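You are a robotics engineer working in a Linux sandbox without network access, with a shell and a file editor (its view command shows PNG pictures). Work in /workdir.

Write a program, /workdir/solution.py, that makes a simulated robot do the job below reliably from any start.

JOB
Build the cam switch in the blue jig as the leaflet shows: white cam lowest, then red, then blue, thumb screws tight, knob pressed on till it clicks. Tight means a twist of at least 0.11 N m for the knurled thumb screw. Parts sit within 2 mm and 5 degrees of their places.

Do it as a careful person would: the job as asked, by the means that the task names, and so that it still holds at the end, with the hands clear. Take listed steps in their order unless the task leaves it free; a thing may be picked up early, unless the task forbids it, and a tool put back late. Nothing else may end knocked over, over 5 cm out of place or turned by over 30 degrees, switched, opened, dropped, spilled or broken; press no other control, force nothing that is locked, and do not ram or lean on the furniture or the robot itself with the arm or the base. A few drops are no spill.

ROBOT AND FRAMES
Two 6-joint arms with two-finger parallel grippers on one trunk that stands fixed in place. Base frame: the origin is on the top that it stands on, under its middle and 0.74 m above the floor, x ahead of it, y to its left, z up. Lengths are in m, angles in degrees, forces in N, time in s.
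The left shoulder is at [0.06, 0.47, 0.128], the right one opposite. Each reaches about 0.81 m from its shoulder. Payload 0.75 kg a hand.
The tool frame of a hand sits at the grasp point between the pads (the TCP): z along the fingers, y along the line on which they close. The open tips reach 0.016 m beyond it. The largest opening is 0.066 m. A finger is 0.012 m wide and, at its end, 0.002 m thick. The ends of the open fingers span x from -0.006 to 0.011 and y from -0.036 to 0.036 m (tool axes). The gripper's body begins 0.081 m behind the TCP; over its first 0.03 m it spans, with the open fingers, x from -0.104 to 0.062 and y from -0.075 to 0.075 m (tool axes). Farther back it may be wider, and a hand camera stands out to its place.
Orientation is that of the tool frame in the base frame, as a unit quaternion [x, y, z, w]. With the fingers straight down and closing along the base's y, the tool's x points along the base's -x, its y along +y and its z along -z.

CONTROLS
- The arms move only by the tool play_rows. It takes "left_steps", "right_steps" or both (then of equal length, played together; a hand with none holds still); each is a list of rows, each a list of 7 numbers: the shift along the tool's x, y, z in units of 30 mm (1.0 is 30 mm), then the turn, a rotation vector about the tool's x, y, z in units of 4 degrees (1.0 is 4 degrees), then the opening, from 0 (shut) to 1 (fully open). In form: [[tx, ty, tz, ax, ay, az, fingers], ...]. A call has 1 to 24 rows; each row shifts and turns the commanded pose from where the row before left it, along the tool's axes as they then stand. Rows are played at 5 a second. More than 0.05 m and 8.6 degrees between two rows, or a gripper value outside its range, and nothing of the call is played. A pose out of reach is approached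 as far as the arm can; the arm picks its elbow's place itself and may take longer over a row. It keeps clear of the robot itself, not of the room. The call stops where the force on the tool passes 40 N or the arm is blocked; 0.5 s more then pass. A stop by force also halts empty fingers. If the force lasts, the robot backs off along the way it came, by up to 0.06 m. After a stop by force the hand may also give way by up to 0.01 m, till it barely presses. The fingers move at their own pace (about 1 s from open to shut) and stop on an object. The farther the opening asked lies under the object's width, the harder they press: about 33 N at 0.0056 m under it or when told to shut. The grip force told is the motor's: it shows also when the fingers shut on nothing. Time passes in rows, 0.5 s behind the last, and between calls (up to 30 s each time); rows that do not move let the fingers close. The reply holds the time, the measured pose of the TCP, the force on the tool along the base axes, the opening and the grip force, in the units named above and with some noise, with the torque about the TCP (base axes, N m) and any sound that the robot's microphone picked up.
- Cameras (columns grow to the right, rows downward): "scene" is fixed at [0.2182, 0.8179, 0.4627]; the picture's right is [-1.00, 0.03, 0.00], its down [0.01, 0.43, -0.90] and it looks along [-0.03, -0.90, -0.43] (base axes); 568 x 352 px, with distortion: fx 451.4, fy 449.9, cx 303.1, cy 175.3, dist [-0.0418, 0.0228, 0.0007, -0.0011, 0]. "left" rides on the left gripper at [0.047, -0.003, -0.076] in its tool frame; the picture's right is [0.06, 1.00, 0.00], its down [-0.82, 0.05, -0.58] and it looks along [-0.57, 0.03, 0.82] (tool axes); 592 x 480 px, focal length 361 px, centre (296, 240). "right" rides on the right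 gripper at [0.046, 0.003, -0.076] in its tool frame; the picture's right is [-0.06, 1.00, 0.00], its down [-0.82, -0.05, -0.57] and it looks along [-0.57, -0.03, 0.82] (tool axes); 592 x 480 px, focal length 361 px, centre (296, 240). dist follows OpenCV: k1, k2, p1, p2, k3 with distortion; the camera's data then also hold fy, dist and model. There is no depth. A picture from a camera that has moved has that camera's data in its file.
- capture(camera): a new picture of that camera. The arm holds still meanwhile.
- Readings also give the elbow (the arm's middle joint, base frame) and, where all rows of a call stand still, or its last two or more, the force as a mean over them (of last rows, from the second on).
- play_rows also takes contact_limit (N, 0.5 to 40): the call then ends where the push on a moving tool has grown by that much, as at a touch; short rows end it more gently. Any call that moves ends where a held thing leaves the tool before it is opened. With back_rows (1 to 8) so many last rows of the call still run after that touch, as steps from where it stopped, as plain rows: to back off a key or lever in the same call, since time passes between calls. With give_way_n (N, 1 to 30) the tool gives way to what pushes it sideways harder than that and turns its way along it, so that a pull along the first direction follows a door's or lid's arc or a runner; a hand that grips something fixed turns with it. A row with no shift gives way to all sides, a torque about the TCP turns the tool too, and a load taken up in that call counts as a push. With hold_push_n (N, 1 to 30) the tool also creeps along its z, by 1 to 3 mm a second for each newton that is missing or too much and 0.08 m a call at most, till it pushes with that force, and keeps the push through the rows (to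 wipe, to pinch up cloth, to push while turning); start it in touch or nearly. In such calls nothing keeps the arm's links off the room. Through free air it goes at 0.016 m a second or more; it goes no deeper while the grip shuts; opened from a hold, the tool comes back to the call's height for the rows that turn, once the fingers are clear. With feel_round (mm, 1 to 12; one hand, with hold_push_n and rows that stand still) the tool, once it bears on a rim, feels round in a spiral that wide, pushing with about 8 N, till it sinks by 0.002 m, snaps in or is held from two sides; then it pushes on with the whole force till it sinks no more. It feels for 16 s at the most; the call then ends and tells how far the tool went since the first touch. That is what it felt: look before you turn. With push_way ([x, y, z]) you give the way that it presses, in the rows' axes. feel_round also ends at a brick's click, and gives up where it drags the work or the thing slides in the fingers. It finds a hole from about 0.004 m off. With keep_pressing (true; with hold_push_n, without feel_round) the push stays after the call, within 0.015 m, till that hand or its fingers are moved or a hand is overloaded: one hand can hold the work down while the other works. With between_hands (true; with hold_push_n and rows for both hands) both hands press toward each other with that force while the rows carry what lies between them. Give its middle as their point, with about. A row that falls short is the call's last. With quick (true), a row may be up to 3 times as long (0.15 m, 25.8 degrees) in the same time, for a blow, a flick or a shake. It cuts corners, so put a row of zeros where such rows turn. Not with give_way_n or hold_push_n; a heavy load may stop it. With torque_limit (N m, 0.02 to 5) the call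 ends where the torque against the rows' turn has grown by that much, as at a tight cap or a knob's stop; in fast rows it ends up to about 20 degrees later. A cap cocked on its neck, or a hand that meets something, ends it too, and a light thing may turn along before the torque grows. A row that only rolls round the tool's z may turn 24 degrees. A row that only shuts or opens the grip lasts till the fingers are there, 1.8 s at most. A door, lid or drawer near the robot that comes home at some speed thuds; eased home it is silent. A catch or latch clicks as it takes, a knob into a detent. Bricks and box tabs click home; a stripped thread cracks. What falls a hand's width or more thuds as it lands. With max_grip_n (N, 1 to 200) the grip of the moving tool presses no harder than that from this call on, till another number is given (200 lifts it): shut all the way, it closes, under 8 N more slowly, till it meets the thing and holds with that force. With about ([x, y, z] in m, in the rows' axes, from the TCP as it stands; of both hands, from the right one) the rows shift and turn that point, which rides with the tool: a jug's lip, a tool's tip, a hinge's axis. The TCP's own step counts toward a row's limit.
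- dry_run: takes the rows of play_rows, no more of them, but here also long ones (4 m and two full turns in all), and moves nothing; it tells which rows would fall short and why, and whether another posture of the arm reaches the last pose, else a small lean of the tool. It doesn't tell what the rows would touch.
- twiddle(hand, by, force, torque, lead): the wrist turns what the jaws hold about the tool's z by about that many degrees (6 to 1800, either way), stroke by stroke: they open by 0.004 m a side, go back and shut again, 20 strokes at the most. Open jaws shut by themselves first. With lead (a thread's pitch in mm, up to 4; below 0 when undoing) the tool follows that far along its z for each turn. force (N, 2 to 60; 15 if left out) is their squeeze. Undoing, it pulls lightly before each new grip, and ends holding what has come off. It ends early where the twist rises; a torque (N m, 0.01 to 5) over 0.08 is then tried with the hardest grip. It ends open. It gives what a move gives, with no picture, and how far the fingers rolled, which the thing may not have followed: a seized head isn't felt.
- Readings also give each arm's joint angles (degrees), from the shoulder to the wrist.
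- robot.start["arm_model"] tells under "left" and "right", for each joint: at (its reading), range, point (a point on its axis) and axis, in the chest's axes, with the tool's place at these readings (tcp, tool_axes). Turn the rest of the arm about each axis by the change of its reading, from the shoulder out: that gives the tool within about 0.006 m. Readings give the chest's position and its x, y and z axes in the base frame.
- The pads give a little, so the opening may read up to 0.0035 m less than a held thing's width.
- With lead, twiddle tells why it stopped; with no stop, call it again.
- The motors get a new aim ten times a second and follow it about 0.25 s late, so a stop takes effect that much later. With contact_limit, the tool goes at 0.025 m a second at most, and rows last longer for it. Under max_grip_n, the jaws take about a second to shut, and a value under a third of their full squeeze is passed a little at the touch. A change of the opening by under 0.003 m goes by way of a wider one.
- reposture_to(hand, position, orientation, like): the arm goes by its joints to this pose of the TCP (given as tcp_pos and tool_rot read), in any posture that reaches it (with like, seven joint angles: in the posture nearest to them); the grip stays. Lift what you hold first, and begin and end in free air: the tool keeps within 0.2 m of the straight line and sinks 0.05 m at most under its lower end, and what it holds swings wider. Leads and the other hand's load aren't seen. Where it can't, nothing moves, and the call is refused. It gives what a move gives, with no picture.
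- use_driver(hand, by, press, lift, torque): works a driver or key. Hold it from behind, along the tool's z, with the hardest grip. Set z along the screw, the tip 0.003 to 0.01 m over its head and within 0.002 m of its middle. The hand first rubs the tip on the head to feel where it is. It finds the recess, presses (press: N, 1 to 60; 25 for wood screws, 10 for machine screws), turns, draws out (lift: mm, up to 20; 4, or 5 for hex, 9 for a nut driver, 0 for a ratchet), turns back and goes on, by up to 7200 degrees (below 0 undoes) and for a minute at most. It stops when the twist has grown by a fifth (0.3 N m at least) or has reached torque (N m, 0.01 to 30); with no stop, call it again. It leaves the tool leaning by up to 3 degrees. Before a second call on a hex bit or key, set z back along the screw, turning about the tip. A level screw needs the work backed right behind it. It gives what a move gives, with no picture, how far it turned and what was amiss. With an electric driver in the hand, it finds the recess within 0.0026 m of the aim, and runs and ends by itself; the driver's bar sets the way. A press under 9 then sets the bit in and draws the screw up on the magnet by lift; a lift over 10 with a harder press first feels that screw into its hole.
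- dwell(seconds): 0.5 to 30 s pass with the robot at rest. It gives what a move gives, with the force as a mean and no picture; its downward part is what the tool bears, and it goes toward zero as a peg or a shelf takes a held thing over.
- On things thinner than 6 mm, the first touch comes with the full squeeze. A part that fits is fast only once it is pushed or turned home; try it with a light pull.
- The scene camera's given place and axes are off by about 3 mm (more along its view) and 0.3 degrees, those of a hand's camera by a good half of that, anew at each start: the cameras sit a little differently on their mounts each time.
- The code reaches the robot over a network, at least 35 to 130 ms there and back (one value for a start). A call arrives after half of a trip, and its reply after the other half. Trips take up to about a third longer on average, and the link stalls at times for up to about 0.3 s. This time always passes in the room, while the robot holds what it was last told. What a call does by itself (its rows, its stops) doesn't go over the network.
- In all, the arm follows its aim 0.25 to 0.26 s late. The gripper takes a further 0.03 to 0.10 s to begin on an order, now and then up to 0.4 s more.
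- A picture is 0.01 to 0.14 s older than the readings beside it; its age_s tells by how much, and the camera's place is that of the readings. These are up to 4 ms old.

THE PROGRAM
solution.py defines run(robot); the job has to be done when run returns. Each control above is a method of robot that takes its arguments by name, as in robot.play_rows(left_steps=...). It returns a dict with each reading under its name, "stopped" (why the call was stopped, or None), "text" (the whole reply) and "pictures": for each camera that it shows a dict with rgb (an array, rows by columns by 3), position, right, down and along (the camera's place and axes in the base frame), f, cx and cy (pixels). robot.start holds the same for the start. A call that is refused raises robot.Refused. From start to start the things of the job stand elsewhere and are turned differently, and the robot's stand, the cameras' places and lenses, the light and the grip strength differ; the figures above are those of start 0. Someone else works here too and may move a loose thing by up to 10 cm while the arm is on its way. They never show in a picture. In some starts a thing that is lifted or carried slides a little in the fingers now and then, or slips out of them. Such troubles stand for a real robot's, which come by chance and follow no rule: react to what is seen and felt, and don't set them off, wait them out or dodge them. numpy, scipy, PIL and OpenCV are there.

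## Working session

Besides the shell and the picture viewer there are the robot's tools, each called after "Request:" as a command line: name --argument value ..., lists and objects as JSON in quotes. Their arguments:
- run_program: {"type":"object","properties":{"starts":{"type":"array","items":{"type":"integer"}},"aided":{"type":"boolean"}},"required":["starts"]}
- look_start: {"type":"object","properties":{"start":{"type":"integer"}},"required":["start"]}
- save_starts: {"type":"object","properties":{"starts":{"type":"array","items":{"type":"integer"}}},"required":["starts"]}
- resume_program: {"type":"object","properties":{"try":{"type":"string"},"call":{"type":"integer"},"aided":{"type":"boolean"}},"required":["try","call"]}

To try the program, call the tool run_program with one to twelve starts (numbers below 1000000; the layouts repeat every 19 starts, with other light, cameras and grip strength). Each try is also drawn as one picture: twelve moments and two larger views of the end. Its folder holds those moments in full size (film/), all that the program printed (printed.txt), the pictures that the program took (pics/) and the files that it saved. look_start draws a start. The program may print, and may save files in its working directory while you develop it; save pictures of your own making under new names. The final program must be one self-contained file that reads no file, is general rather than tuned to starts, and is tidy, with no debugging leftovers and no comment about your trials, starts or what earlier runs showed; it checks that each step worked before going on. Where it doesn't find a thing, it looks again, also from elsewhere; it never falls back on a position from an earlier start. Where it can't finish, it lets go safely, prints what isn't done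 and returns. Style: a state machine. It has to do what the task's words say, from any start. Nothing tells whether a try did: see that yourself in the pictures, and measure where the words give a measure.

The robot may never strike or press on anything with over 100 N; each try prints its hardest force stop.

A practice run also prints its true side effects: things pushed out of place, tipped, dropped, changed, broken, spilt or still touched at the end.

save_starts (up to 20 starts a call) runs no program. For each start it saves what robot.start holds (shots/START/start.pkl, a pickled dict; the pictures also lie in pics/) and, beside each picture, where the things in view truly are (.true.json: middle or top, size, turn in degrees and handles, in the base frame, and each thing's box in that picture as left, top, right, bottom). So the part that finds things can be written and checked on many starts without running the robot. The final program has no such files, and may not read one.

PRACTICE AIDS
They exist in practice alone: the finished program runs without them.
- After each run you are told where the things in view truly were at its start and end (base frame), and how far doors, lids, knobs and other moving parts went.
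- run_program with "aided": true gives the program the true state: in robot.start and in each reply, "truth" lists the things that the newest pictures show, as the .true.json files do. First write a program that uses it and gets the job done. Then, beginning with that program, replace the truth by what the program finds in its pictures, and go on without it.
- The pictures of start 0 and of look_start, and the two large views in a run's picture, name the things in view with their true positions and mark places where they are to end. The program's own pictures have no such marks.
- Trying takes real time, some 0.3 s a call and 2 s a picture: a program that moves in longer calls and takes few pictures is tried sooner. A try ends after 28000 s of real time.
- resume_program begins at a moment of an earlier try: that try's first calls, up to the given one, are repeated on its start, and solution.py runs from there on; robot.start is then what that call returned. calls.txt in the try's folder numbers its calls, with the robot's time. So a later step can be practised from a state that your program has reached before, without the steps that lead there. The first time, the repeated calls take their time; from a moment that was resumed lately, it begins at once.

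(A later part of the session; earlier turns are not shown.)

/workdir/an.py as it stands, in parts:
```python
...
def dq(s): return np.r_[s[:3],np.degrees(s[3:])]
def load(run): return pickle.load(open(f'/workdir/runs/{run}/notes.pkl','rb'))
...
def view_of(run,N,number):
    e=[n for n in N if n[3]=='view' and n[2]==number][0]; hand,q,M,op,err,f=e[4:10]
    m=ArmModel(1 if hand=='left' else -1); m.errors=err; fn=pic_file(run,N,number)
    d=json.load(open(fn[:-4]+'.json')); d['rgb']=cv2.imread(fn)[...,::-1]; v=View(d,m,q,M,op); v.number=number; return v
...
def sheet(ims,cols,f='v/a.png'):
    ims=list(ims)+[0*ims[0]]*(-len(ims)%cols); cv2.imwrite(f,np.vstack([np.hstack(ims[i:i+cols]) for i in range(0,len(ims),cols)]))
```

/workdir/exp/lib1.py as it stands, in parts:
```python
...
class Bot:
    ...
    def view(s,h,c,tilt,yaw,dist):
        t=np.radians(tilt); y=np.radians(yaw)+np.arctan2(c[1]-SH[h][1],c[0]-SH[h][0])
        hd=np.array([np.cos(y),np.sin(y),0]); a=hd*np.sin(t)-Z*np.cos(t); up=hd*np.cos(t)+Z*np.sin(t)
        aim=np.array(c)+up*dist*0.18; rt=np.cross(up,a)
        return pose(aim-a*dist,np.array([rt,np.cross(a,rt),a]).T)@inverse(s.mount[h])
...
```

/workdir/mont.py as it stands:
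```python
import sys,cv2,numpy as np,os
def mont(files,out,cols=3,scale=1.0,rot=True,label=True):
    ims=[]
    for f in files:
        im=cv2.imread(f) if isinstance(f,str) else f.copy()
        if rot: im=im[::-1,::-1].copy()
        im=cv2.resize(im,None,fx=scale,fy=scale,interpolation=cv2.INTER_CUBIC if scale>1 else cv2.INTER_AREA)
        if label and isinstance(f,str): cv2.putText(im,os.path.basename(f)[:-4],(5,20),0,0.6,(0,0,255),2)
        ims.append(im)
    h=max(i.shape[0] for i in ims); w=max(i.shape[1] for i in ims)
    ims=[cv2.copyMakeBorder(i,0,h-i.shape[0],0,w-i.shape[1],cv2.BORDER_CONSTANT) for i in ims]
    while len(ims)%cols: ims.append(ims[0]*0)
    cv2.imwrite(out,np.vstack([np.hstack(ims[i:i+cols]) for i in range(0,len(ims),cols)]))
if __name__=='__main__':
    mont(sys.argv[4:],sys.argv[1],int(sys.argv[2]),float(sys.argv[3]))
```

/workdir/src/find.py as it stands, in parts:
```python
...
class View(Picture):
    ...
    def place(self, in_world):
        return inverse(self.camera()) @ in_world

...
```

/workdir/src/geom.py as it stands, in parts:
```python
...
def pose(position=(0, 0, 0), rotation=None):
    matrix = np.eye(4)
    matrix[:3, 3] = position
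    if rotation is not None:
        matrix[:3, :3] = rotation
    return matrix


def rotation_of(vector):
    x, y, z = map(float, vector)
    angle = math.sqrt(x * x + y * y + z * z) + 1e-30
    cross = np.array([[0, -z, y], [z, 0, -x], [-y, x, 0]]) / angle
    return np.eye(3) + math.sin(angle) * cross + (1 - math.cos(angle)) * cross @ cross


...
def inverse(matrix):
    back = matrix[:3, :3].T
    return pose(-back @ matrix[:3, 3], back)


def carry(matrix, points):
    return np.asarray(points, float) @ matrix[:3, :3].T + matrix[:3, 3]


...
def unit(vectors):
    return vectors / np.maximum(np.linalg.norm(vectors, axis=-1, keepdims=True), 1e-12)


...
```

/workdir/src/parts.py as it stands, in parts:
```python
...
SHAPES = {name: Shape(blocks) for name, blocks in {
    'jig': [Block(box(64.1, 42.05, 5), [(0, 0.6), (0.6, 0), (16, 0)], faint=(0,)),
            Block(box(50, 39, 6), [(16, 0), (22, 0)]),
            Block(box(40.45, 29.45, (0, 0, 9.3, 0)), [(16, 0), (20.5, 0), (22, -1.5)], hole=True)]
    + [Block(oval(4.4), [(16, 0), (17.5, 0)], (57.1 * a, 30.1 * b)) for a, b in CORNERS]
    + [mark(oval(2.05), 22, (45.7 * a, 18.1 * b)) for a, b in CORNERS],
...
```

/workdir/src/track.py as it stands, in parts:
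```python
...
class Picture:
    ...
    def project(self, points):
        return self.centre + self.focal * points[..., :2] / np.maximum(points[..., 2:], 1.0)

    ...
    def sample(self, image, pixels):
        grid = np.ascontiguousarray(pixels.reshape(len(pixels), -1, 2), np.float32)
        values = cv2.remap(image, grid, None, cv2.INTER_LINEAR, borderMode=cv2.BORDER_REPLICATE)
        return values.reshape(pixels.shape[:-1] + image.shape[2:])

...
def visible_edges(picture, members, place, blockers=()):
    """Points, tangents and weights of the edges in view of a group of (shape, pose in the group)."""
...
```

```bash
cd /workdir && export OMP_NUM_THREADS=1 && cat > _a.py <<'E'
from an import *
for r in ['021_start3','021_start9','021_start18','021_start0','021_start14','021_start10']:
  N,C=load(r)
  for k in (16,17):
    S=[n for n in N if n[3]=='stroke' and n[1]==k]
    sk=[f'{n[5]:.0f}>{n[6][2]:.1f}' for n in N if n[3]=='sink' and n[1]==k and n[0]=='reach_head']
    print(r[4:],k,sk,' '.join('%.0f,%.0f,%.0f'%tuple(n[7]) for n in S), 'op %.1f..%.1f'%(min(n[8] for n in S),max(n[8] for n in S)))
E
python _a.py
```

```text
start3 16 ['147>147.0', '140>137.8', '135>132.9'] -1,-0,-2 -0,0,0 -0,0,0 -1,-0,-0 -1,-0,-0 -1,-0,0 -0,0,1 -1,0,1 -1,1,1 -1,0,1 -1,-0,-2 -0,-0,-1 0,-0,1 -0,-0,2 -0,-0,2 -1,-0,-1 -1,0,1 -1,1,-1 op 14.1..15.8
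start3 17 ['145>141.1', '138>134.1', '133>130.2'] -10,4,2 -1,1,0 -0,0,0 -1,-0,1 2,-1,-2 2,-0,1 1,-0,-0 -0,-1,1 2,-0,-1 2,0,1 2,0,2 -1,-1,3 2,0,-2 2,-0,0 2,-0,2 2,-0,3 2,0,-1 3,0,2 0,-0,3 op 0.1..15.0
start9 16 ['146>146.1', '139>137.3', '134>133.5'] -1,-0,-1 -0,-0,-0 -1,-1,-0 -1,-0,0 -1,-0,1 -1,0,0 -1,-1,1 -1,0,1 -1,0,1 3,-2,2 -0,-1,2 -0,-0,-1 -0,-1,-0 -1,-1,1 0,0,1 3,2,-2 2,1,-3 -1,-1,0 -1,-1,2 -1,-1,3 0,-0,3 -1,-1,3 op 9.6..15.1
start9 17 ['146>143.5', '139>136.5', '134>131.2'] -0,-0,-3 0,-0,-1 0,0,0 0,-0,1 1,-1,1 0,-0,1 1,-1,2 -0,-0,2 0,-1,1 -1,-1,2 -0,0,-3 -0,0,-1 -0,0,-1 op 14.3..15.0
start18 16 ['147>146.6', '140>139.5', '135>135.3'] 0,1,-3 0,0,-2 0,-0,-1 0,0,-0 -0,-0,0 0,-0,2 -0,-0,1 0,-1,1 -1,-0,2 -2,-1,-1 -0,-1,1 0,-1,3 0,-1,2 -1,-1,2 1,-0,-1 1,-0,-0 -0,-0,1 op 14.4..15.3
start18 17 ['146>147.8', '139>138.3', '134>133.0'] -1,-0,2 -1,0,2 -2,0,1 -1,1,1 -2,0,1 -2,1,1 -1,-0,-0 -1,-0,-1 -0,0,-2 -1,1,-1 -0,1,-1 op 14.3..14.9
start0 16 ['146>145.1', '139>137.9', '134>132.4'] 0,0,-4 1,0,-2 0,0,-1 -0,1,-0 -0,0,0 -0,0,1 0,1,1 -0,-0,2 -0,0,1 -0,-0,1 1,-0,-0 0,-1,2 -1,0,2 -0,0,3 1,2,6 0,-0,2 1,-1,2 -0,0,2 op 0.2..15.3
start0 17 ['146>143.7', '139>138.1', '134>133.4'] -1,-0,-4 0,-1,-1 0,-0,0 -1,-1,1 -1,-0,1 -1,-0,2 -1,0,2 1,-1,1 -1,-1,1 -1,-1,1 -1,0,-5 op 14.3..15.1
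start14 16 ['146>145.0', '139>137.3', '134>132.4'] 1,0,-3 0,-0,-1 0,1,-1 0,0,0 1,0,2 0,0,2 0,0,1 0,0,1 0,0,2 0,0,2 0,-0,2 1,1,-3 1,2,-2 0,2,-0 1,2,2 -2,1,2 2,-1,-0 1,-0,-1 op 13.6..15.2
start14 17 ['147>147.3', '140>137.9', '135>133.5'] -0,2,0 -0,2,-1 1,2,-1 1,1,-1 0,1,-0 0,-0,-1 -0,-1,-1 -1,-0,-3 -1,-0,-2 -1,0,-5 -1,-1,-1 -1,-0,1 -0,-1,1 -1,-1,-1 -1,-1,-0 0,-1,3 op 14.1..15.1
start10 16 ['147>147.1', '140>139.9', '135>134.5'] -0,0,-3 -0,1,-1 -0,0,-1 -1,1,0 -1,-0,1 -0,1,1 -1,0,1 -1,0,1 -0,1,2 -1,0,1 -1,1,-1 -0,1,1 2,1,3 0,1,4 0,-0,2 -3,-0,4 3,1,1 1,1,1 op 0.0..15.5
start10 17 ['146>144.8', '139>135.9', '134>133.4'] -1,-0,-4 -0,0,-3 -0,0,0 -0,-0,2 -0,0,3 -0,0,5 0,0,5 -0,0,-2 0,0,-0 0,0,1 -1,1,1 -1,-1,-1 0,0,-0 0,-1,1 -0,1,2 -0,1,1 -0,0,-1 1,0,-0 0,0,0 -0,0,2 -0,0,-1 -1,-1,-1 0,1,2 op 13.7..15.2
```

```bash
cd /workdir && export OMP_NUM_THREADS=1 && python an.py 021_start18 11-11 | cut -c1-700; python an.py 021_start0 16-16 | cut -c1-900;  python an.py 021_start9 19-19 | cut -c1-600; python an.py 018_start0 1-1 | cut -c1-400 | head -20; cat > _a.py <<'E'
from an import *
from collections import Counter
N,C=load('021_start3'); S=[n for n in N if n[3]=='state']; T=Counter(); R=Counter()
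for a,b in zip(S,S[1:]): T[a[0]]+=b[5]-a[5]; R[a[0]]+=b[4]-a[4]
print({k:(round(v),round(R[k])) for k,v in T.items()}, S[-1][4:], Counter(c[0] for c in C))
E
python _a.py
```

```text
[11 choose t685 c411] cost 129.4 right bridge at [ 209. -110.] tilt 0 w24 o36.0
[11 approach t685 c413]
[11 grasp t697 c417] s1.1@14 s1.1@14 sink23.3>31.9F16 sink20.3>31.9F21
[11 let_go t713 c422]
[11 choose t716 c424] cost 130.7 right bridge at [ 208. -111.] tilt 30 w10 o17.0
[11 approach t716 c426]
[11 grasp t738 c431] s1.0@14 s1.0@14 sink20.2>19.1F3 grip 8.7 23.7 [0.1 1.8 1.1 0.3 0.2 0.2]
[11 lift t749 c436] #438held 0.87/72[ 0.1 -0.2  0.2 -0.1 -0.  -0.3]
[11 bring t750 c438] #442held 0.79/70[-0.2  0.   0.1 -0.  -0.1 -0. ] #442stack 0.78/832
[11 align t766 c443] #444held 0.81/71[-0.2 -0.   0.1 -0.  -0.   0.1] #444stack 0.77/873 s0.9@6 s0.9@6 s0.5 s1.3 s0.6 s1.1 s0.2 #450held 0.79/72[-0.1 -0.   0.1 -0.   0.   0.2] #450stack 0.76/869 s0.2@6 s0.2@6
[11 insert t772 c450] sink85.7>86.3F3 sink82.7>84.7F4 inserted 10.8 11.3
[11 release t777 c452]
[11 check t784 c457] #458stack 0.77/1694 copper 100.0

[16 choose t999 c576] cost 102.7 left screw at [ 52. 164.] tilt 0 w15.6 o27.6
[16 approach t1007 c581] #584screw 0.68/54[ 3.5  4.4 -0.  -0.   0.   0. ]
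[16 grasp t1014 c584] s1.7@21 s0.3 s0.3@20 sink110.9>110.8F-1 grip 14.6 33.0 [-0.5  0.9  0.1  0.4  0.4  0.1]
[16 lift t1029 c589] #591held 0.81/118[ 0.3  0.7 -0.4  0.3 -0.2  0.1]
[16 bring t1031 c591] #594held 0.93/118[ 0.2 -0.1 -0.   0.1 -0.1 -0. ] #594stack 0.73/1618
[16 align t1039 c595] #596held 0.94/118[ 0.3 -0.2 -0.   0.  -0.2 -0. ] #596stack 0.72/1590 s0.2@7 s0.2@7
[16 insert t1039 c596] sink108.2>109.9F-0 sink103.4>108.5F18 inserted 83.3 9
[16 align t1049 c600] doubt 0.8 0.9 [ 2.3 -0.6 -0.  -0.  -0.   0. ] #601held 0.88/114[ 2.3 -0.6 -0.  -0.2 -1.3  0. ] #601stack 0.71/1583 s3.3@7 s3.3@7 s1.1 s0.7 s0.5 #605held 0.85/119[ 0.2 -0.1  0.  -0.1 -0.1 -0. ] #605stack 0.71/1609 s0.8@5 s0.8@5 s0.4 #607held 0.84/119[ 0.1 -0.1  0.  -0.1 -0.1 -0. ] #607stack 0.70/1606 s0.4@5 s0.4@5
[16 insert t1057 c607] sink107.9>109.7F1 sink103.1>108.4F14 inserted 83.6 9
[16 align t1065 c611] doubt 0.7 0.9 [ 5.4 -0.   0.7 -0.  -0.1 -0. ] #612held 0.87/118[ 5.4 -0.   0.7 -0.1 -3.2 -0. ] #612stack 0.70/1597 s5.6@6 s5.6@6 s0.6 s0.5 s0.8 s0.9 s0.7 s0.7 s0.9 s2.1 #621held 0.84/121[ 0.1 -0.2 -0.  -0.2 -0.1 -0. ] #621stack 0.68/1517 s1.6@4 s1.6@4 s0.6 s0.6 s0.2 #625held 0.88/121[ 0.1 -0.3 -0.  -0.1 -0.  -0. ] #625stack 0.68/1456 s0.3@4 s0.3@4
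[16 insert t1080 c625] sink108.1>110.2F-2 sink103.3>108.3F15 inserted 83.2 9
[16 align t1088 c629] doubt 0.6 0.9 [23.1  0.5  1.6  0.  -0.3 -0. ] #630held 0.85/131[ 23.1   0.5   1.6   0.4 -15.   -0.1] #630stack 0.70/1430 s23.0@8 s23.0@8 s6.5 s1.9 s0.7 s2.1 s0.6 s1.1 s1.1 s2.4 #639held 0.86/131[-0.1 -0.1  0.1 -0.   0.1 -0.1] #639stack 0.83/537 s3.2@9 s3.2@9 s1.1 s0.9 s1.3 s1.9 s1.1 s1.9 s1.1 s1.4 #648held 0.85/131[ 0.  -0.1  0.  -0.   0.  -0.1] #648stack 0.79/640 s1.4@7 s1.4@7 s1.6 s0.7 s0.7 s0.7 s2.0 s1.0 s0.9 s0.9 #657held 0.86/131[ 0.  -0.1  0.1 -0.   0.  -0.1] #657stack 0.79/619 s0.9@8 s0.9@8 s0.8 s0.8 s1.0 s0.4 #662held 0.85/131[-0.  -0.2  0.  -0.   0.  -0.1] #662stack 0.79/626 s2.2@8 s2.2@8 s0.7 s1.5 s1.7 s0.4 s0.4@7
[16 insert t1130 c666] sink108.7>109.4F2 sink103.9>103.5F4 sink99.1>98.2F5 sink89.6>89.7F5 sink80.0>80.0F4 sink70.5>69.8F4 sink60.9>60.7F4 sink51.3>51.1F5 sink41.8>41.9F5 sink32.2>31.0F3 inserted 5.3 9
[16 release t1145 c676]
[16 reach_head t1152 c681] #686stack 0.67/2170 s1.2@24 s0.6 sink145.5>145.1F2 sink138.5>137.9F4 sink133.5>132.4F5
[16 tighten t1165 c690] range -158.5 70.7 stroke 15 0.1 228.9 [ 0.3  0.3 -3.8] 14.6 0.0  stroke 15 0.1 228.9 [ 0.7  0.1 -2.3] 15.0 -0.0  stroke 15 0.1 229.2 [ 0.3  0.2 -1. ] 15.0 0.0  stroke 15 0.1 228.8 [-0.2  0.5 -0.2] 14.7 0.0  stroke 15 0.1 229.0 [-0.2  0.1  0.4] 14.7 -0.0  stroke 15 0.1 228.9 [-0.   0.3  1.1] 14.8 -0.0  stroke 15 0.1 228.8 [0.5 0.5 1.4] 14.8 0.0  stroke 15 0.1 228.8 [-0.3 -0.1  1.8] 14.7 0.0  stroke 15 0.1 229.1 [-0.1  0.1  1.4] 14.9 -0.0  stopped stopped in row 12 (left hand): the torque grew by the amount asked; the commanded pose is now the measured one [] stroke 15 0.1 188.7 [-0.1 -0.1  1.4] 14.6 -0.1  the torque grew by the a stroke 200 0.2 56.7 [ 0.8 -0.4 -0.1] 14.3 0.1  stroke 200 0.2 57.0 [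 0.1 -0.8  1.6] 14.6 0.1  stroke 200 0.1 57.4 [-0.6  0.5  2.1] 14.7 -0.2  stroke 15 0.1 228.6 [-0.1  0.1  3. ] 15.3 0.1  stopped stopped in row 11 (left hand): the held th
[16 check t1382 c802] #803stack 0.68/2505 #803placed 0.76/56[-0.3 -0.1  1.3  0.  -0.   0.7]

[19 choose t1599 c912] cost 109.0 left knob at [ 82. 245.] tilt 0 w12.4 o24.4
[19 approach t1599 c914]
[19 grasp t1606 c917] s1.1@19 s1.1@19 stopped stopped in row 3 (left hand): the force on the tool passed its limit at 40 N (the readings are from after the stop); the commanded pose is now the measured one [] sink33.2>43.4F-6 sink30.2>36.3F4 grip 11.1 28.5 [ 5.1 -0.8 -3.1  0.  -1.4  0.1]
[19 lift t1618 c922] #924held 0.75/199[ 0.4 -0.2  0.8  0.  -0.9  0. ]
[19 bring t1620 c924] #928held 0.80/199[-0.   0.1  0.1  0.1  0.   0. ] #928stack 0.67/1606
[19 align t1629 c929] #930held 0.79/199[-0.   0.1  0.1  0.1  0.1 -0. ] #930stack 0.66/1584 s0.6@7 s0.6@7
[19 insert t1629 c930] sink126.8>126.9F2 sink124.6>126.6F11 sink122.3>120.6F6 inserted 0.8 5
[19 press t1635 c933]
[19 release t1635 c933]
[19 check t1642 c938] #939stack 0.74/2121 #939placed 0.78/276[ 0.1  0.1 -0.  -0.1  0.6  0.2]

[1 choose t131 c72] cost 5.1 right deck at [  88. -298.] tilt 0 w58 o66.0
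[1 approach t131 c74]
[1 grasp t139 c77] s0.3@21 sink22.9>22.6F-1 grip 57.3 32.9 [ 1.3  0.2  0.2  0.1 -0.1 -0.1] #83held 0.74/842[ 0.2  0.   0.4  0.1 -0.1 -0.2]
[1 bring t156 c83] doubt 0.5 0.7 [-0.3 -0.1 -5.6 -0.   0.  -0. ] #86held 0.73/849[-0.3 -0.1 -5.6 -0.2  1.2 -0. ] #86stack 0.75/439
[1 align t162 c87] #88held 0.73/849[ 0.  0. -0.  0.  0.  0.] #88stack 0.67/361 s1.2@5 s1.2@5 s0.5 #90held 0.73/849[ 0.  0. -0.  0.  0. -0.] #90stack 0.70/318 s0.5@5
[1 insert t163 c90] sink41.4>41.2F1 sink38.1>37.1F5 sink34.9>34.7F9 sink31.6>34.8F12 inserted 0.7 0 #95held 0.74/845[-0.1  0.   0.   0.   0.4 -0. ] #95stack 0.68/489
[1 release t167 c95]
[1 check t173 c100] #101stack 0.80/1059 #101placed 0.72/905[-0.3 -0.1  1.2  0.2  0.3 -0. ]
{'survey': (11, 25), 'calibrate': (160, 75), 'choose': (11, 114), 'approach': (111, 172), 'grasp': (5, 300), 'lift': (3, 40), 'bring': (17, 171), 'align': (29, 140), 'insert': (1, 145), 'release': (1, 151), 'check': (15, 0), 'reach_head': (2, 26), 'tighten': (2, 466), 'press': (0, 0)} (1826.7, 370.243560055) Counter({'play_rows': 688, 'dry_run': 168, 'capture': 158, 'reposture_to': 11})
```

```bash
cd /workdir && export OMP_NUM_THREADS=1 && cat > _a.py <<'E'
from an import *
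r='021_start0'; N,C=load(r); ims=[]
for c in (596,607,625,662):
    v=view_of(r,N,c); F={n[4]:n for n in N if n[3]=='fit' and n[5]==c}
    print(c,[(k,round(n[8],2),round(n[9]),dq(n[11])) for k,n in F.items()])
    t=F['top']; hole=carry(t[7],(21,21,111)); cpx=v.project(hole); s=-480/130; M=np.array([[s,0,240-s*cpx[0]],[0,s,240-s*cpx[1]]])
    im=cv2.warpAffine(v.rgb[...,::-1],M,(480,480),flags=cv2.INTER_CUBIC)
    for k,col in (('top',(0,255,255)),('held',(255,0,255))):
        n=F[k]; p,_,_=visible_edges(v,[(SHAPES[a],b) for a,b in n[6]],n[7],[(SHAPES[a],b) for a,b in n[10]])
        for q in v.project(carry(n[7],p))*s+M[:,2]: cv2.circle(im,(int(q[0]*16),int(q[1]*16)),16,col,-1,cv2.LINE_AA,4)
    print(' tip in top frame',carry(inverse(t[7])@F['held'][7],(0,0,0)), 'cam in top',inverse(t[7])[:3,3])
    ims.append(im)
sheet(ims,2)
E
python _a.py
```

```text
596 [('held', 0.94, 118, array([ 0.3, -0.2, -0. ,  0. , -0.2, -0. ])), ('stack', 0.72, 1590, array([-0.3, -0.1,  0. , -0.1,  0.4,  0.1])), ('top', 0.79, 435, array([ 0.2, -0.1,  0.3, -0. , -0.1,  0.3]))]
 tip in top frame [ 20.6  20.7 116.5] cam in top [ 66.8  24.9 300.5]
607 [('held', 0.84, 119, array([ 0.1, -0.1,  0. , -0.1, -0.1, -0. ])), ('stack', 0.7, 1606, array([-0.4, -0.1, -0.4, -0.1,  0.4, -0.1])), ('top', 0.78, 460, array([ 0.3,  0. ,  0.4,  0. , -0.1, -0.3]))]
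 tip in top frame [ 20.   20.8 114.6] cam in top [ 68.3  26.9 297.5]
625 [('held', 0.88, 121, array([ 0.1, -0.3, -0. , -0.1, -0. , -0. ])), ('stack', 0.68, 1456, array([-0.3,  0.1, -0.3,  0. ,  0.3, -0. ])), ('top', 0.76, 499, array([ 0.3,  0.1,  0.5,  0. , -0.1, -0.4]))]
 tip in top frame [ 20.3  20.  114.1] cam in top [ 73.2  25.4 293.8]
662 [('held', 0.85, 131, array([-0. , -0.2,  0. , -0. ,  0. , -0.1])), ('stack', 0.79, 626, array([ 0.9, -1.7,  0.7, -0.4, -0.6,  0. ])), ('top', 0.76, 508, array([-0.1,  0.1,  0. ,  0.1,  0. , -0. ]))]
 tip in top frame [ 22.3  23.3 118. ] cam in top [ 98.1  27.1 282.3]
```

View /workdir/v/a.png

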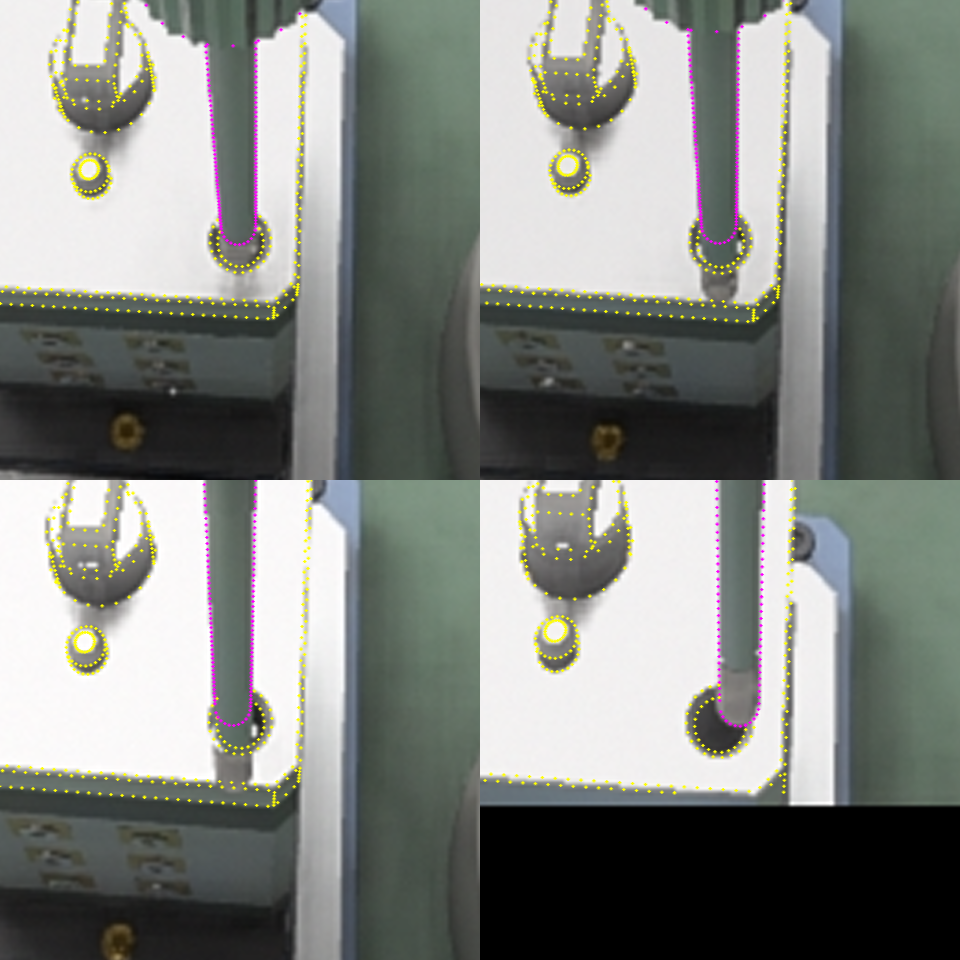

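```bash
cd /workdir && export OMP_NUM_THREADS=1 && cat > _a.py <<'E'
from an import *
ims=[]
for r in sorted(glob.glob('runs/021_start*/notes.pkl')):
  r=r.split('/')[1]; N,C=load(r)
  for k in (16,17):
    H=[n for n in N if n[3]=='fit' and n[4]=='held' and n[1]==k]
    for n in H[:3]:
        v=view_of(r,N,n[5]); cpx=v.project(n[7][:3,3]); s=-160/48; M=np.array([[s,0,80-s*cpx[0]],[0,s,95-s*cpx[1]]])
        im=cv2.warpAffine(v.rgb[...,::-1],M,(160,160),flags=cv2.INTER_CUBIC)
        p,_,_=visible_edges(v,[(SHAPES['screw'],I)],n[7]); p=p[p[:,2]<0.1]
        for q in v.project(carry(n[7],p))*s+M[:,2]: cv2.circle(im,(int(q[0]*16),int(q[1]*16)),12,(255,0,255),-1,cv2.LINE_AA,4)
        cv2.putText(im,f'{r[9:]}/{k} {n[0][:2]}',(3,14),0,.45,(0,0,255),1,cv2.LINE_AA); ims.append(im)
sheet(ims,9)
E
python _a.py
```

```text
(no output)
```

View /workdir/v/a.png

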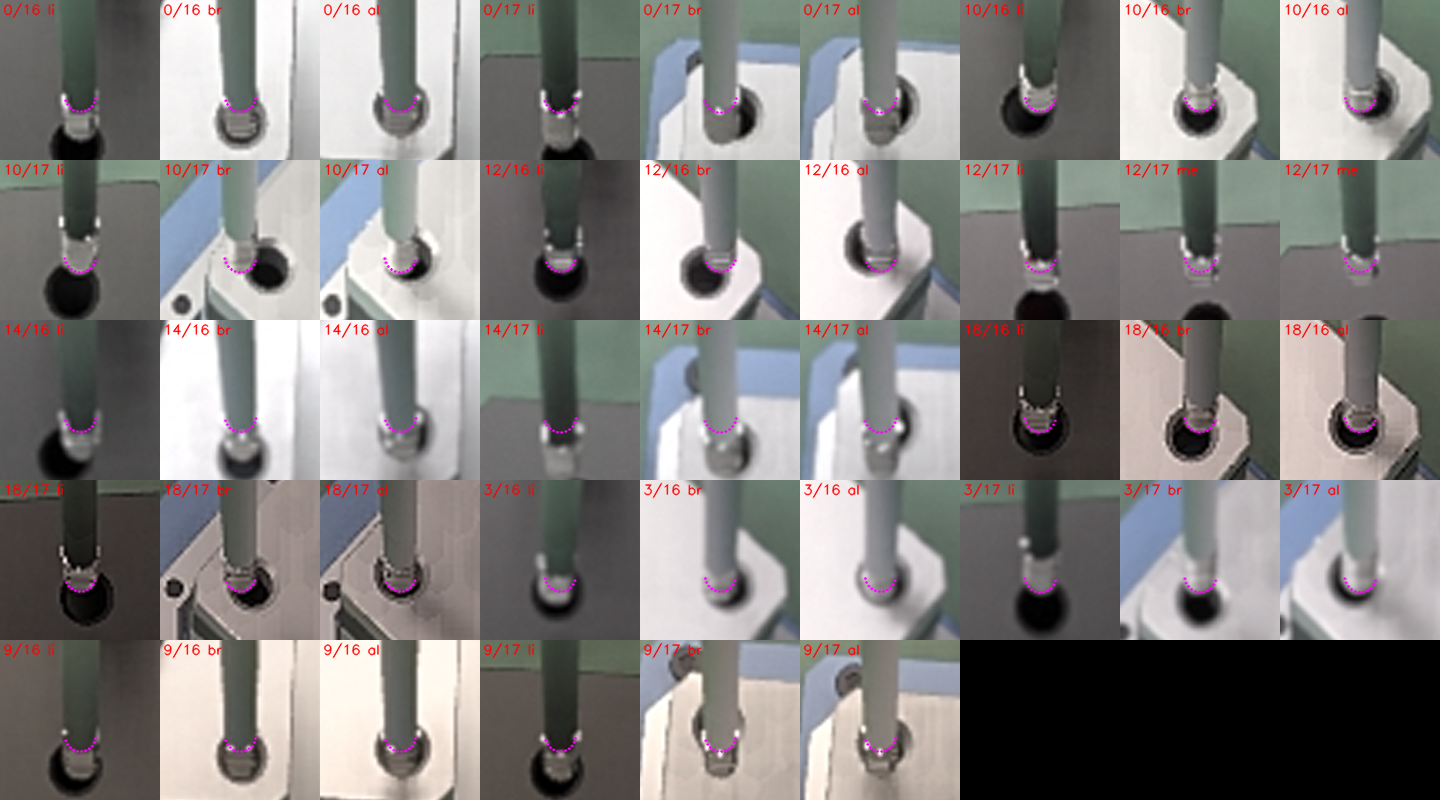

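```bash
cd /workdir && export OMP_NUM_THREADS=1 && cat > _c.py <<'E'
from an import *
def cases(runs=('018','021')):
  for R in runs:
   for r in sorted(glob.glob(f'runs/{R}_start*/notes.pkl')):
    r=r.split('/')[1]; N,C=load(r)
    for k in (16,17):
      H=[n for n in N if n[3]=='fit' and n[4]=='held' and n[1]==k]
      if H: yield r,k,[(n[0],view_of(r,N,n[5]),n[7]) for n in H[:4]]
E
cat > _a.py <<'E'
from _c import *
rows=[]
for r,k,H in cases():
    ims=[]
    for st,v,P in H[:3]:
        eye=inverse(P)[:3,3]; f=unit(eye*(1,1,0)); s=np.cross(Z,f)
        zs=np.linspace(45,-45,181); a=np.linspace(-6,6,40)
        pts=zs[:,None,None]*Z+a[None,:,None]*s+2.3*f
        im=v.sample(v.rgb,v.project(carry(P,pts)))[...,::-1].copy(); im[90,:6]=(255,0,255); im[::20,-3:]=(0,0,255); ims.append(im)
    ims+=[0*ims[0]]*(3-len(ims))
    im=np.hstack(ims+[np.zeros((181,4,3),np.uint8)]); cv2.putText(im,f'{r[1:3]}_{r[9:]}/{k}',(3,14),0,.4,(0,0,255),1,cv2.LINE_AA); rows.append(cv2.resize(im,None,fx=1.5,fy=1.5))
    print(r,k,np.degrees(np.arccos((H[0][1].mount@H[0][2])[2,2]*-1)).round(1),end='; ')
sheet(rows,8)
E
python _a.py
```

```text
018_start3 16 0.1; 018_start5 16 0.2; 018_start5 17 0.6; 021_start0 16 0.4; 021_start0 17 6.8; 021_start10 16 0.8; 021_start10 17 7.3; 021_start12 16 3.3; 021_start12 17 1.7; 021_start14 16 2.6; 021_start14 17 2.4; 021_start18 16 1.1; 021_start18 17 1.6; 021_start3 16 0.5; 021_start3 17 6.7; 021_start9 16 0.7; 021_start9 17 1.1; 
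```

View /workdir/v/a.png

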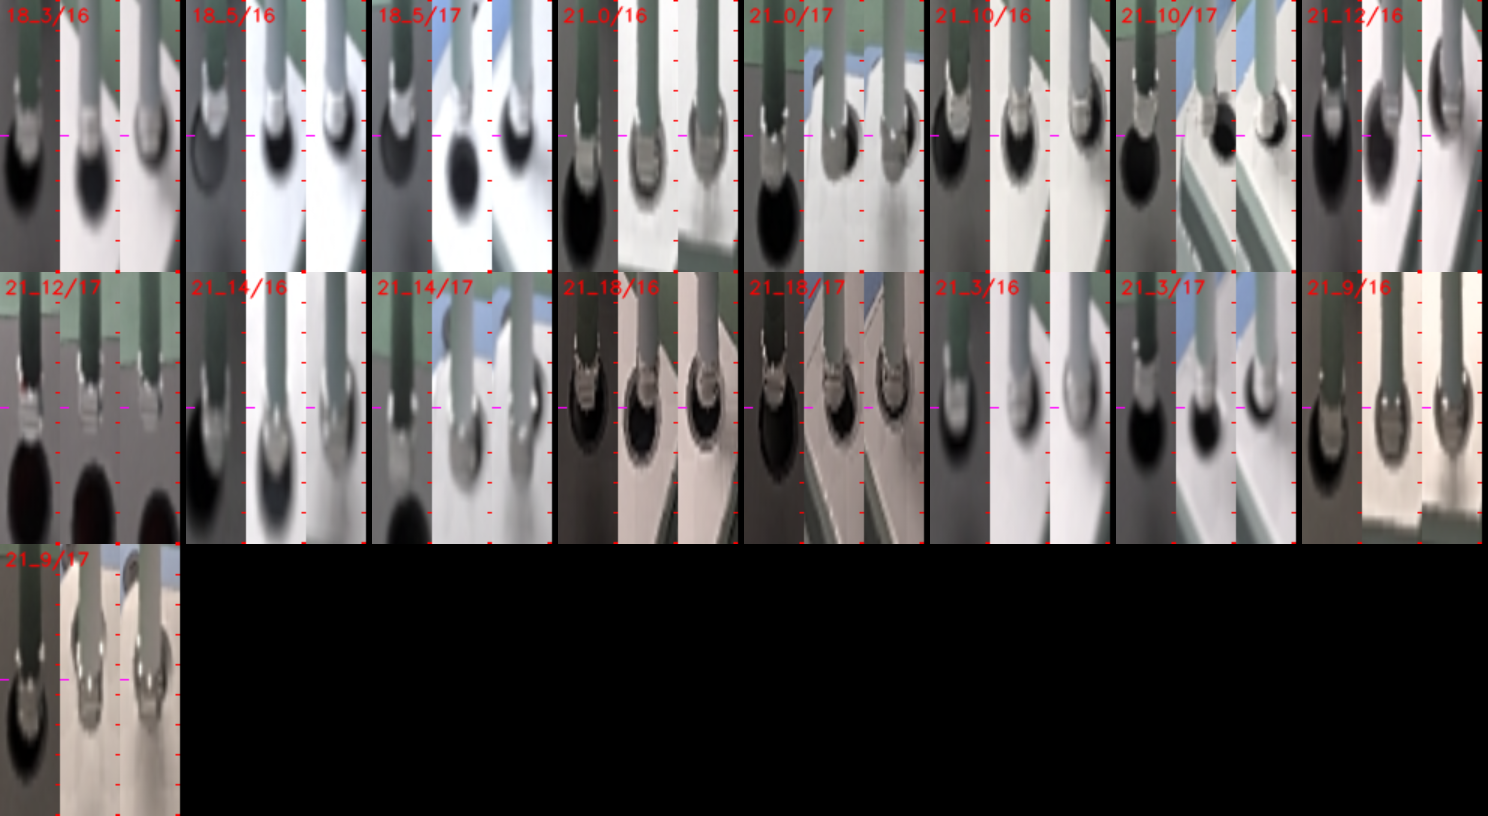

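```bash
cd /workdir && export OMP_NUM_THREADS=1 && cat > _a.py <<'E'
from _c import *
def thread_scores(view,place,tips,L=14):
    front=unit(inverse(place)[:3,3]*(1,1,0)); side=np.cross(Z,front)
    levels=np.r_[np.linspace(L+20,L+2,7),np.linspace(L-2,2,5),-2.5,-4.5]
    points=levels[:,None,None]*Z+np.array([2.3*np.cos(a)*front+2.3*np.sin(a)*side for a in (-.5,0,.5)])
    places=[place@pose((0,0,94),rotation_of(side*t))@pose((0,0,-94)) for t in tips]
    tone=np.log(view.sample(view.tone,np.array([view.project(carry(p,points)) for p in places]))+10)
    tone=np.concatenate([tone.mean(-1,keepdims=True),3*(tone-tone.mean(-1,keepdims=True))],-1)
    shank,thread,beyond=tone[:,:7].mean(2),tone[:,7:12].mean(2),tone[:,12:]
    n=lambda x:np.linalg.norm(x,axis=-1); g=lambda x:np.log(x+0.08)
    mean=thread.mean(1)
    c1=n(thread[:,:2].mean(1)-shank[:,-1]); c2=n(beyond.mean(1)-thread[:,-2:].mean(1)[:,None]).mean(1)
    rough=n(np.diff(shank,axis=1)).max(1); uneven=n(thread-mean[:,None]).mean(1); dark=np.maximum(0,shank[:,-2:,0].mean(1)-mean[:,0]-0.1)
    return g(c1)+g(c2)-g(rough)-g(uneven)-4*dark-3*np.maximum(0,n(mean[:,1:])-0.35),places
ims=[]; tips=np.radians(np.arange(-8,8.01,0.125))
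for r,k,H in cases():
    out=[]
    for j,(st,v,P) in enumerate(H):
        s,places=thread_scores(v,P,tips); b=s.argmax(); second=s[np.abs(tips-tips[b])>0.02].max()
        h=v.mount@places[b]; out.append(f'{st[:2]} x{h[0,3]:.1f} s{s[b]:.1f}/{second:.1f}')
        if j<3:
            cpx=v.project(places[b][:3,3]); sc=-160/48; M=np.array([[sc,0,80-sc*cpx[0]],[0,sc,95-sc*cpx[1]]])
            im=cv2.warpAffine(v.rgb[...,::-1],M,(160,160),flags=cv2.INTER_CUBIC)
            p,_,_=visible_edges(v,[(SHAPES['screw'],I)],places[b]); p=p[p[:,2]<0.1]; p=np.vstack([p,p+14*Z])
            for q in v.project(carry(places[b],p))*sc+M[:,2]: cv2.circle(im,(int(q[0]*16),int(q[1]*16)),10,(255,0,255),-1,cv2.LINE_AA,4)
            cv2.putText(im,f'{r[9:]}/{k} {st[:2]}',(3,14),0,.45,(0,0,255),1,cv2.LINE_AA); ims.append(im)
    print(r[1:],k,' | '.join(out))
sheet(ims,9)
E
python _a.py
```

```text
18_start3 16 gr x0.9 s3.8/1.9 | br x0.8 s3.4/1.3 | al x0.5 s2.4/0.9 | al x0.6 s2.1/1.0
18_start5 16 gr x-1.4 s3.4/2.0 | br x-1.3 s3.6/1.4 | al x-1.5 s3.1/1.4 | al x-1.4 s3.2/1.3
18_start5 17 gr x-1.5 s4.0/2.0 | br x-1.1 s2.7/1.4 | al x-1.1 s3.2/0.9 | in x-22.2 s1.3/0.7
21_start0 16 li x6.8 s4.5/2.2 | br x12.4 s2.7/2.4 | al x6.6 s2.6/2.4 | al x12.3 s3.0/1.3
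21_start0 17 li x19.3 s4.7/1.8 | br x19.4 s2.4/1.5 | al x19.5 s1.9/1.0 | al x19.5 s2.4/1.1
21_start10 16 li x3.5 s4.0/2.0 | br x3.5 s3.4/1.2 | al x3.5 s2.0/1.1 | al x3.6 s2.4/0.9
21_start10 17 li x15.5 s4.6/1.5 | br x15.0 s2.5/1.5 | al x15.2 s2.7/1.8 | al x16.9 s1.8/1.6
21_start12 16 li x-1.3 s3.0/1.7 | br x-0.7 s2.3/1.3 | al x-0.3 s1.5/0.8 | al x-1.1 s1.9/1.0
21_start12 17 li x6.6 s3.8/1.9 | me x6.1 s1.8/1.7 | me x6.2 s2.1/1.8 | me x6.3 s1.8/1.8
21_start14 16 li x2.9 s3.3/2.0 | br x2.5 s2.7/1.9 | al x6.8 s1.7/1.2 | al x6.8 s2.6/1.7
21_start14 17 li x12.0 s4.1/2.0 | br x12.1 s2.2/1.1 | al x12.2 s1.3/1.0 | al x13.4 s1.8/1.0
21_start18 16 li x3.9 s4.3/2.1 | br x3.9 s3.1/1.3 | al x4.4 s3.1/1.1
21_start18 17 li x-0.1 s4.0/2.1 | br x-0.4 s3.0/1.2 | al x-0.5 s2.5/1.0 | al x-0.3 s3.2/0.7
21_start3 16 li x4.0 s3.8/1.8 | br x3.7 s1.9/1.0 | al x4.9 s1.4/1.2 | al x3.8 s1.2/1.0
21_start3 17 li x13.8 s4.6/2.0 | br x13.8 s3.4/1.1 | al x13.8 s3.0/1.0 | al x13.9 s3.4/1.0
21_start9 16 li x7.5 s4.1/1.9 | br x12.5 s2.6/2.0 | al x7.1 s2.4/2.2 | al x11.9 s2.2/1.9
21_start9 17 li x4.7 s4.4/1.7 | br x4.8 s1.8/1.4 | al x5.0 s1.4/1.3 | al x4.8 s2.0/1.7
```

View /workdir/v/a.png

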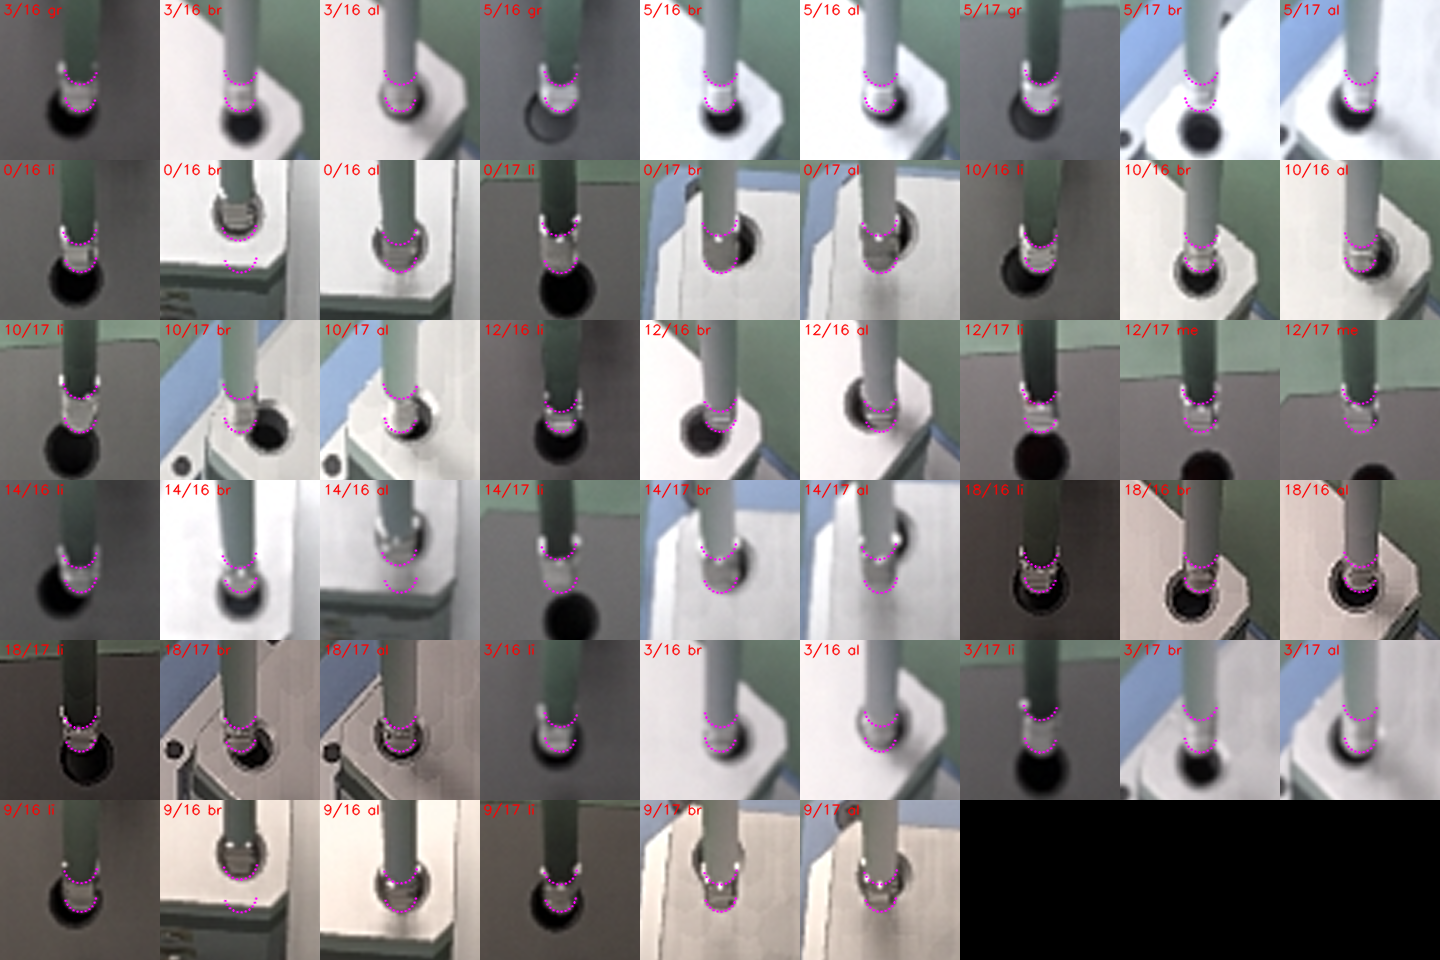

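```bash
cd /workdir && export OMP_NUM_THREADS=1 && cat > _a.py <<'E'
from _c import *
def tipped_screw(view, place, trust):
    """Tips a held screw toward or from the camera till its light threaded end lies on the picture's."""
    front = unit(inverse(place)[:3, 3] * (1, 1, 0))
    side = np.cross(Z, front)
    across = np.array([(0, -4.2), (2, -1.1), (2.3, 0), (2, 1.1), (0, 4.2)]) @ (front, side)
    points = np.r_[np.linspace(34, 16, 7), np.linspace(12, 2, 5), -2.5, -4.5][:, None, None] * Z + across
    tips = np.radians(np.arange(-6, 6.1, 0.125))
    places = [place @ pose((0, 0, 94), rotation_of(side * tip)) @ pose((0, 0, -94)) for tip in tips]
    level = np.log(view.sample(view.tone, np.array([view.project(carry(tried, points)) for tried in places])) + 10)
    tone = np.concatenate([level.mean(-1, keepdims=True), 3 * (level - level.mean(-1, keepdims=True))], -1)
    shank, thread = tone[:, :7, 1:4].mean(2), tone[:, 7:12, 1:4].mean(2)
    usual = thread.mean(1, keepdims=True)

    def contrast(first, second, pool=np.mean):
        return np.log(pool(np.linalg.norm(first - second, axis=-1), 1) + 0.08)

    scores = (contrast(thread[:, :2].mean(1, keepdims=True), shank[:, -1:])
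              + contrast(thread[:, -2:].mean(1, keepdims=True), tone[:, 12:, 1:4].mean(1))
              + W*contrast(usual, tone[:, 9:12, ::4].reshape(len(tips), -1, 4))
              - contrast(shank[:, 1:], shank[:, :-1], np.max) - contrast(thread, usual)
              - 4 * np.maximum(0, shank[:, -1, 0] - usual[:, 0, 0] - 0.1) + trust * np.exp(-np.square(tips / 0.008)))
    return places[scores.argmax()],scores,tips
CS=list(cases())
for W in (0.5,1):
  for r,k,H in CS:
    out=[]
    for j,(st,v,P) in enumerate(H):
        p,s,tips=tipped_screw(v,P,0); b=s.argmax(); second=s[np.abs(tips-tips[b])>0.02].max()
        h=v.mount@p; out.append(f'x{h[0,3]:.1f} {s[b]-second:.1f}')
    print(W,r[1:],k,' | '.join(out))
E
python _a.py
```

```text
0.5 18_start3 16 x0.9 2.0 | x0.8 2.0 | x0.5 1.2 | x0.6 1.0
0.5 18_start5 16 x-1.4 1.6 | x-1.3 2.0 | x-1.5 1.4 | x-1.4 1.6
0.5 18_start5 17 x-1.5 1.9 | x-1.1 1.4 | x-1.1 2.1 | x-22.2 0.2
0.5 21_start0 16 x6.8 2.1 | x6.3 0.4 | x6.6 0.6 | x12.3 1.5
0.5 21_start0 17 x19.3 2.1 | x19.4 1.7 | x19.5 0.8 | x19.5 1.4
0.5 21_start10 16 x3.5 2.2 | x3.5 2.1 | x3.5 1.0 | x3.6 1.5
0.5 21_start10 17 x15.5 2.4 | x15.0 0.9 | x15.2 1.0 | x15.9 0.6
0.5 21_start12 16 x-1.1 1.1 | x-0.7 0.7 | x-0.3 0.8 | x-1.1 0.7
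0.5 21_start12 17 x6.6 1.1 | x2.0 0.6 | x2.3 0.4 | x2.2 0.2
0.5 21_start14 16 x2.9 1.6 | x2.5 1.2 | x6.8 0.4 | x6.8 0.5
0.5 21_start14 17 x12.0 1.4 | x12.1 1.2 | x12.2 0.4 | x13.6 1.1
0.5 21_start18 16 x3.9 2.3 | x4.1 1.8 | x4.4 2.0
0.5 21_start18 17 x-0.1 1.6 | x-0.4 1.8 | x-0.5 1.6 | x-0.3 2.6
0.5 21_start3 16 x4.0 2.0 | x3.5 0.7 | x4.9 0.2 | x3.8 0.1
0.5 21_start3 17 x13.8 2.2 | x14.0 2.0 | x13.8 1.7 | x13.9 2.2
0.5 21_start9 16 x7.5 2.1 | x7.2 0.2 | x7.1 0.4 | x11.9 0.1
0.5 21_start9 17 x4.7 2.1 | x4.8 0.5 | x0.5 0.0 | x4.8 0.7
1 18_start3 16 x0.9 2.0 | x0.8 1.9 | x0.5 0.9 | x0.6 0.9
1 18_start5 16 x-1.4 1.7 | x-1.3 1.8 | x-1.5 1.0 | x-1.4 1.2
1 18_start5 17 x-1.5 1.8 | x-1.1 0.8 | x-1.1 1.9 | x-22.2 0.1
1 21_start0 16 x6.8 1.8 | x6.3 1.0 | x6.6 1.0 | x12.3 1.2
1 21_start0 17 x19.3 1.3 | x19.4 1.8 | x19.5 0.8 | x19.5 1.5
1 21_start10 16 x3.5 2.3 | x3.5 2.0 | x3.5 1.0 | x3.6 1.3
1 21_start10 17 x15.5 1.8 | x15.0 0.8 | x15.2 1.1 | x15.9 0.6
1 21_start12 16 x-1.1 0.9 | x-0.7 0.3 | x-0.7 0.7 | x-1.1 0.6
1 21_start12 17 x6.6 0.3 | x2.0 0.8 | x2.3 1.1 | x2.2 0.6
1 21_start14 16 x2.9 1.9 | x2.5 1.0 | x6.8 0.1 | x6.8 0.1
1 21_start14 17 x12.0 0.7 | x12.1 1.1 | x12.2 0.6 | x13.6 1.2
1 21_start18 16 x3.9 2.4 | x4.1 1.9 | x4.4 2.1
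1 21_start18 17 x-0.1 1.3 | x-0.4 1.6 | x-0.5 1.5 | x-0.3 2.6
1 21_start3 16 x4.0 1.9 | x3.5 0.4 | x4.9 0.1 | x3.6 0.1
1 21_start3 17 x13.8 1.7 | x14.0 1.7 | x13.8 1.5 | x13.9 2.0
1 21_start9 16 x7.5 2.0 | x7.2 0.2 | x7.1 0.6 | x7.4 0.1
1 21_start9 17 x4.7 1.5 | x4.6 0.7 | x5.0 0.0 | x4.8 1.0
```

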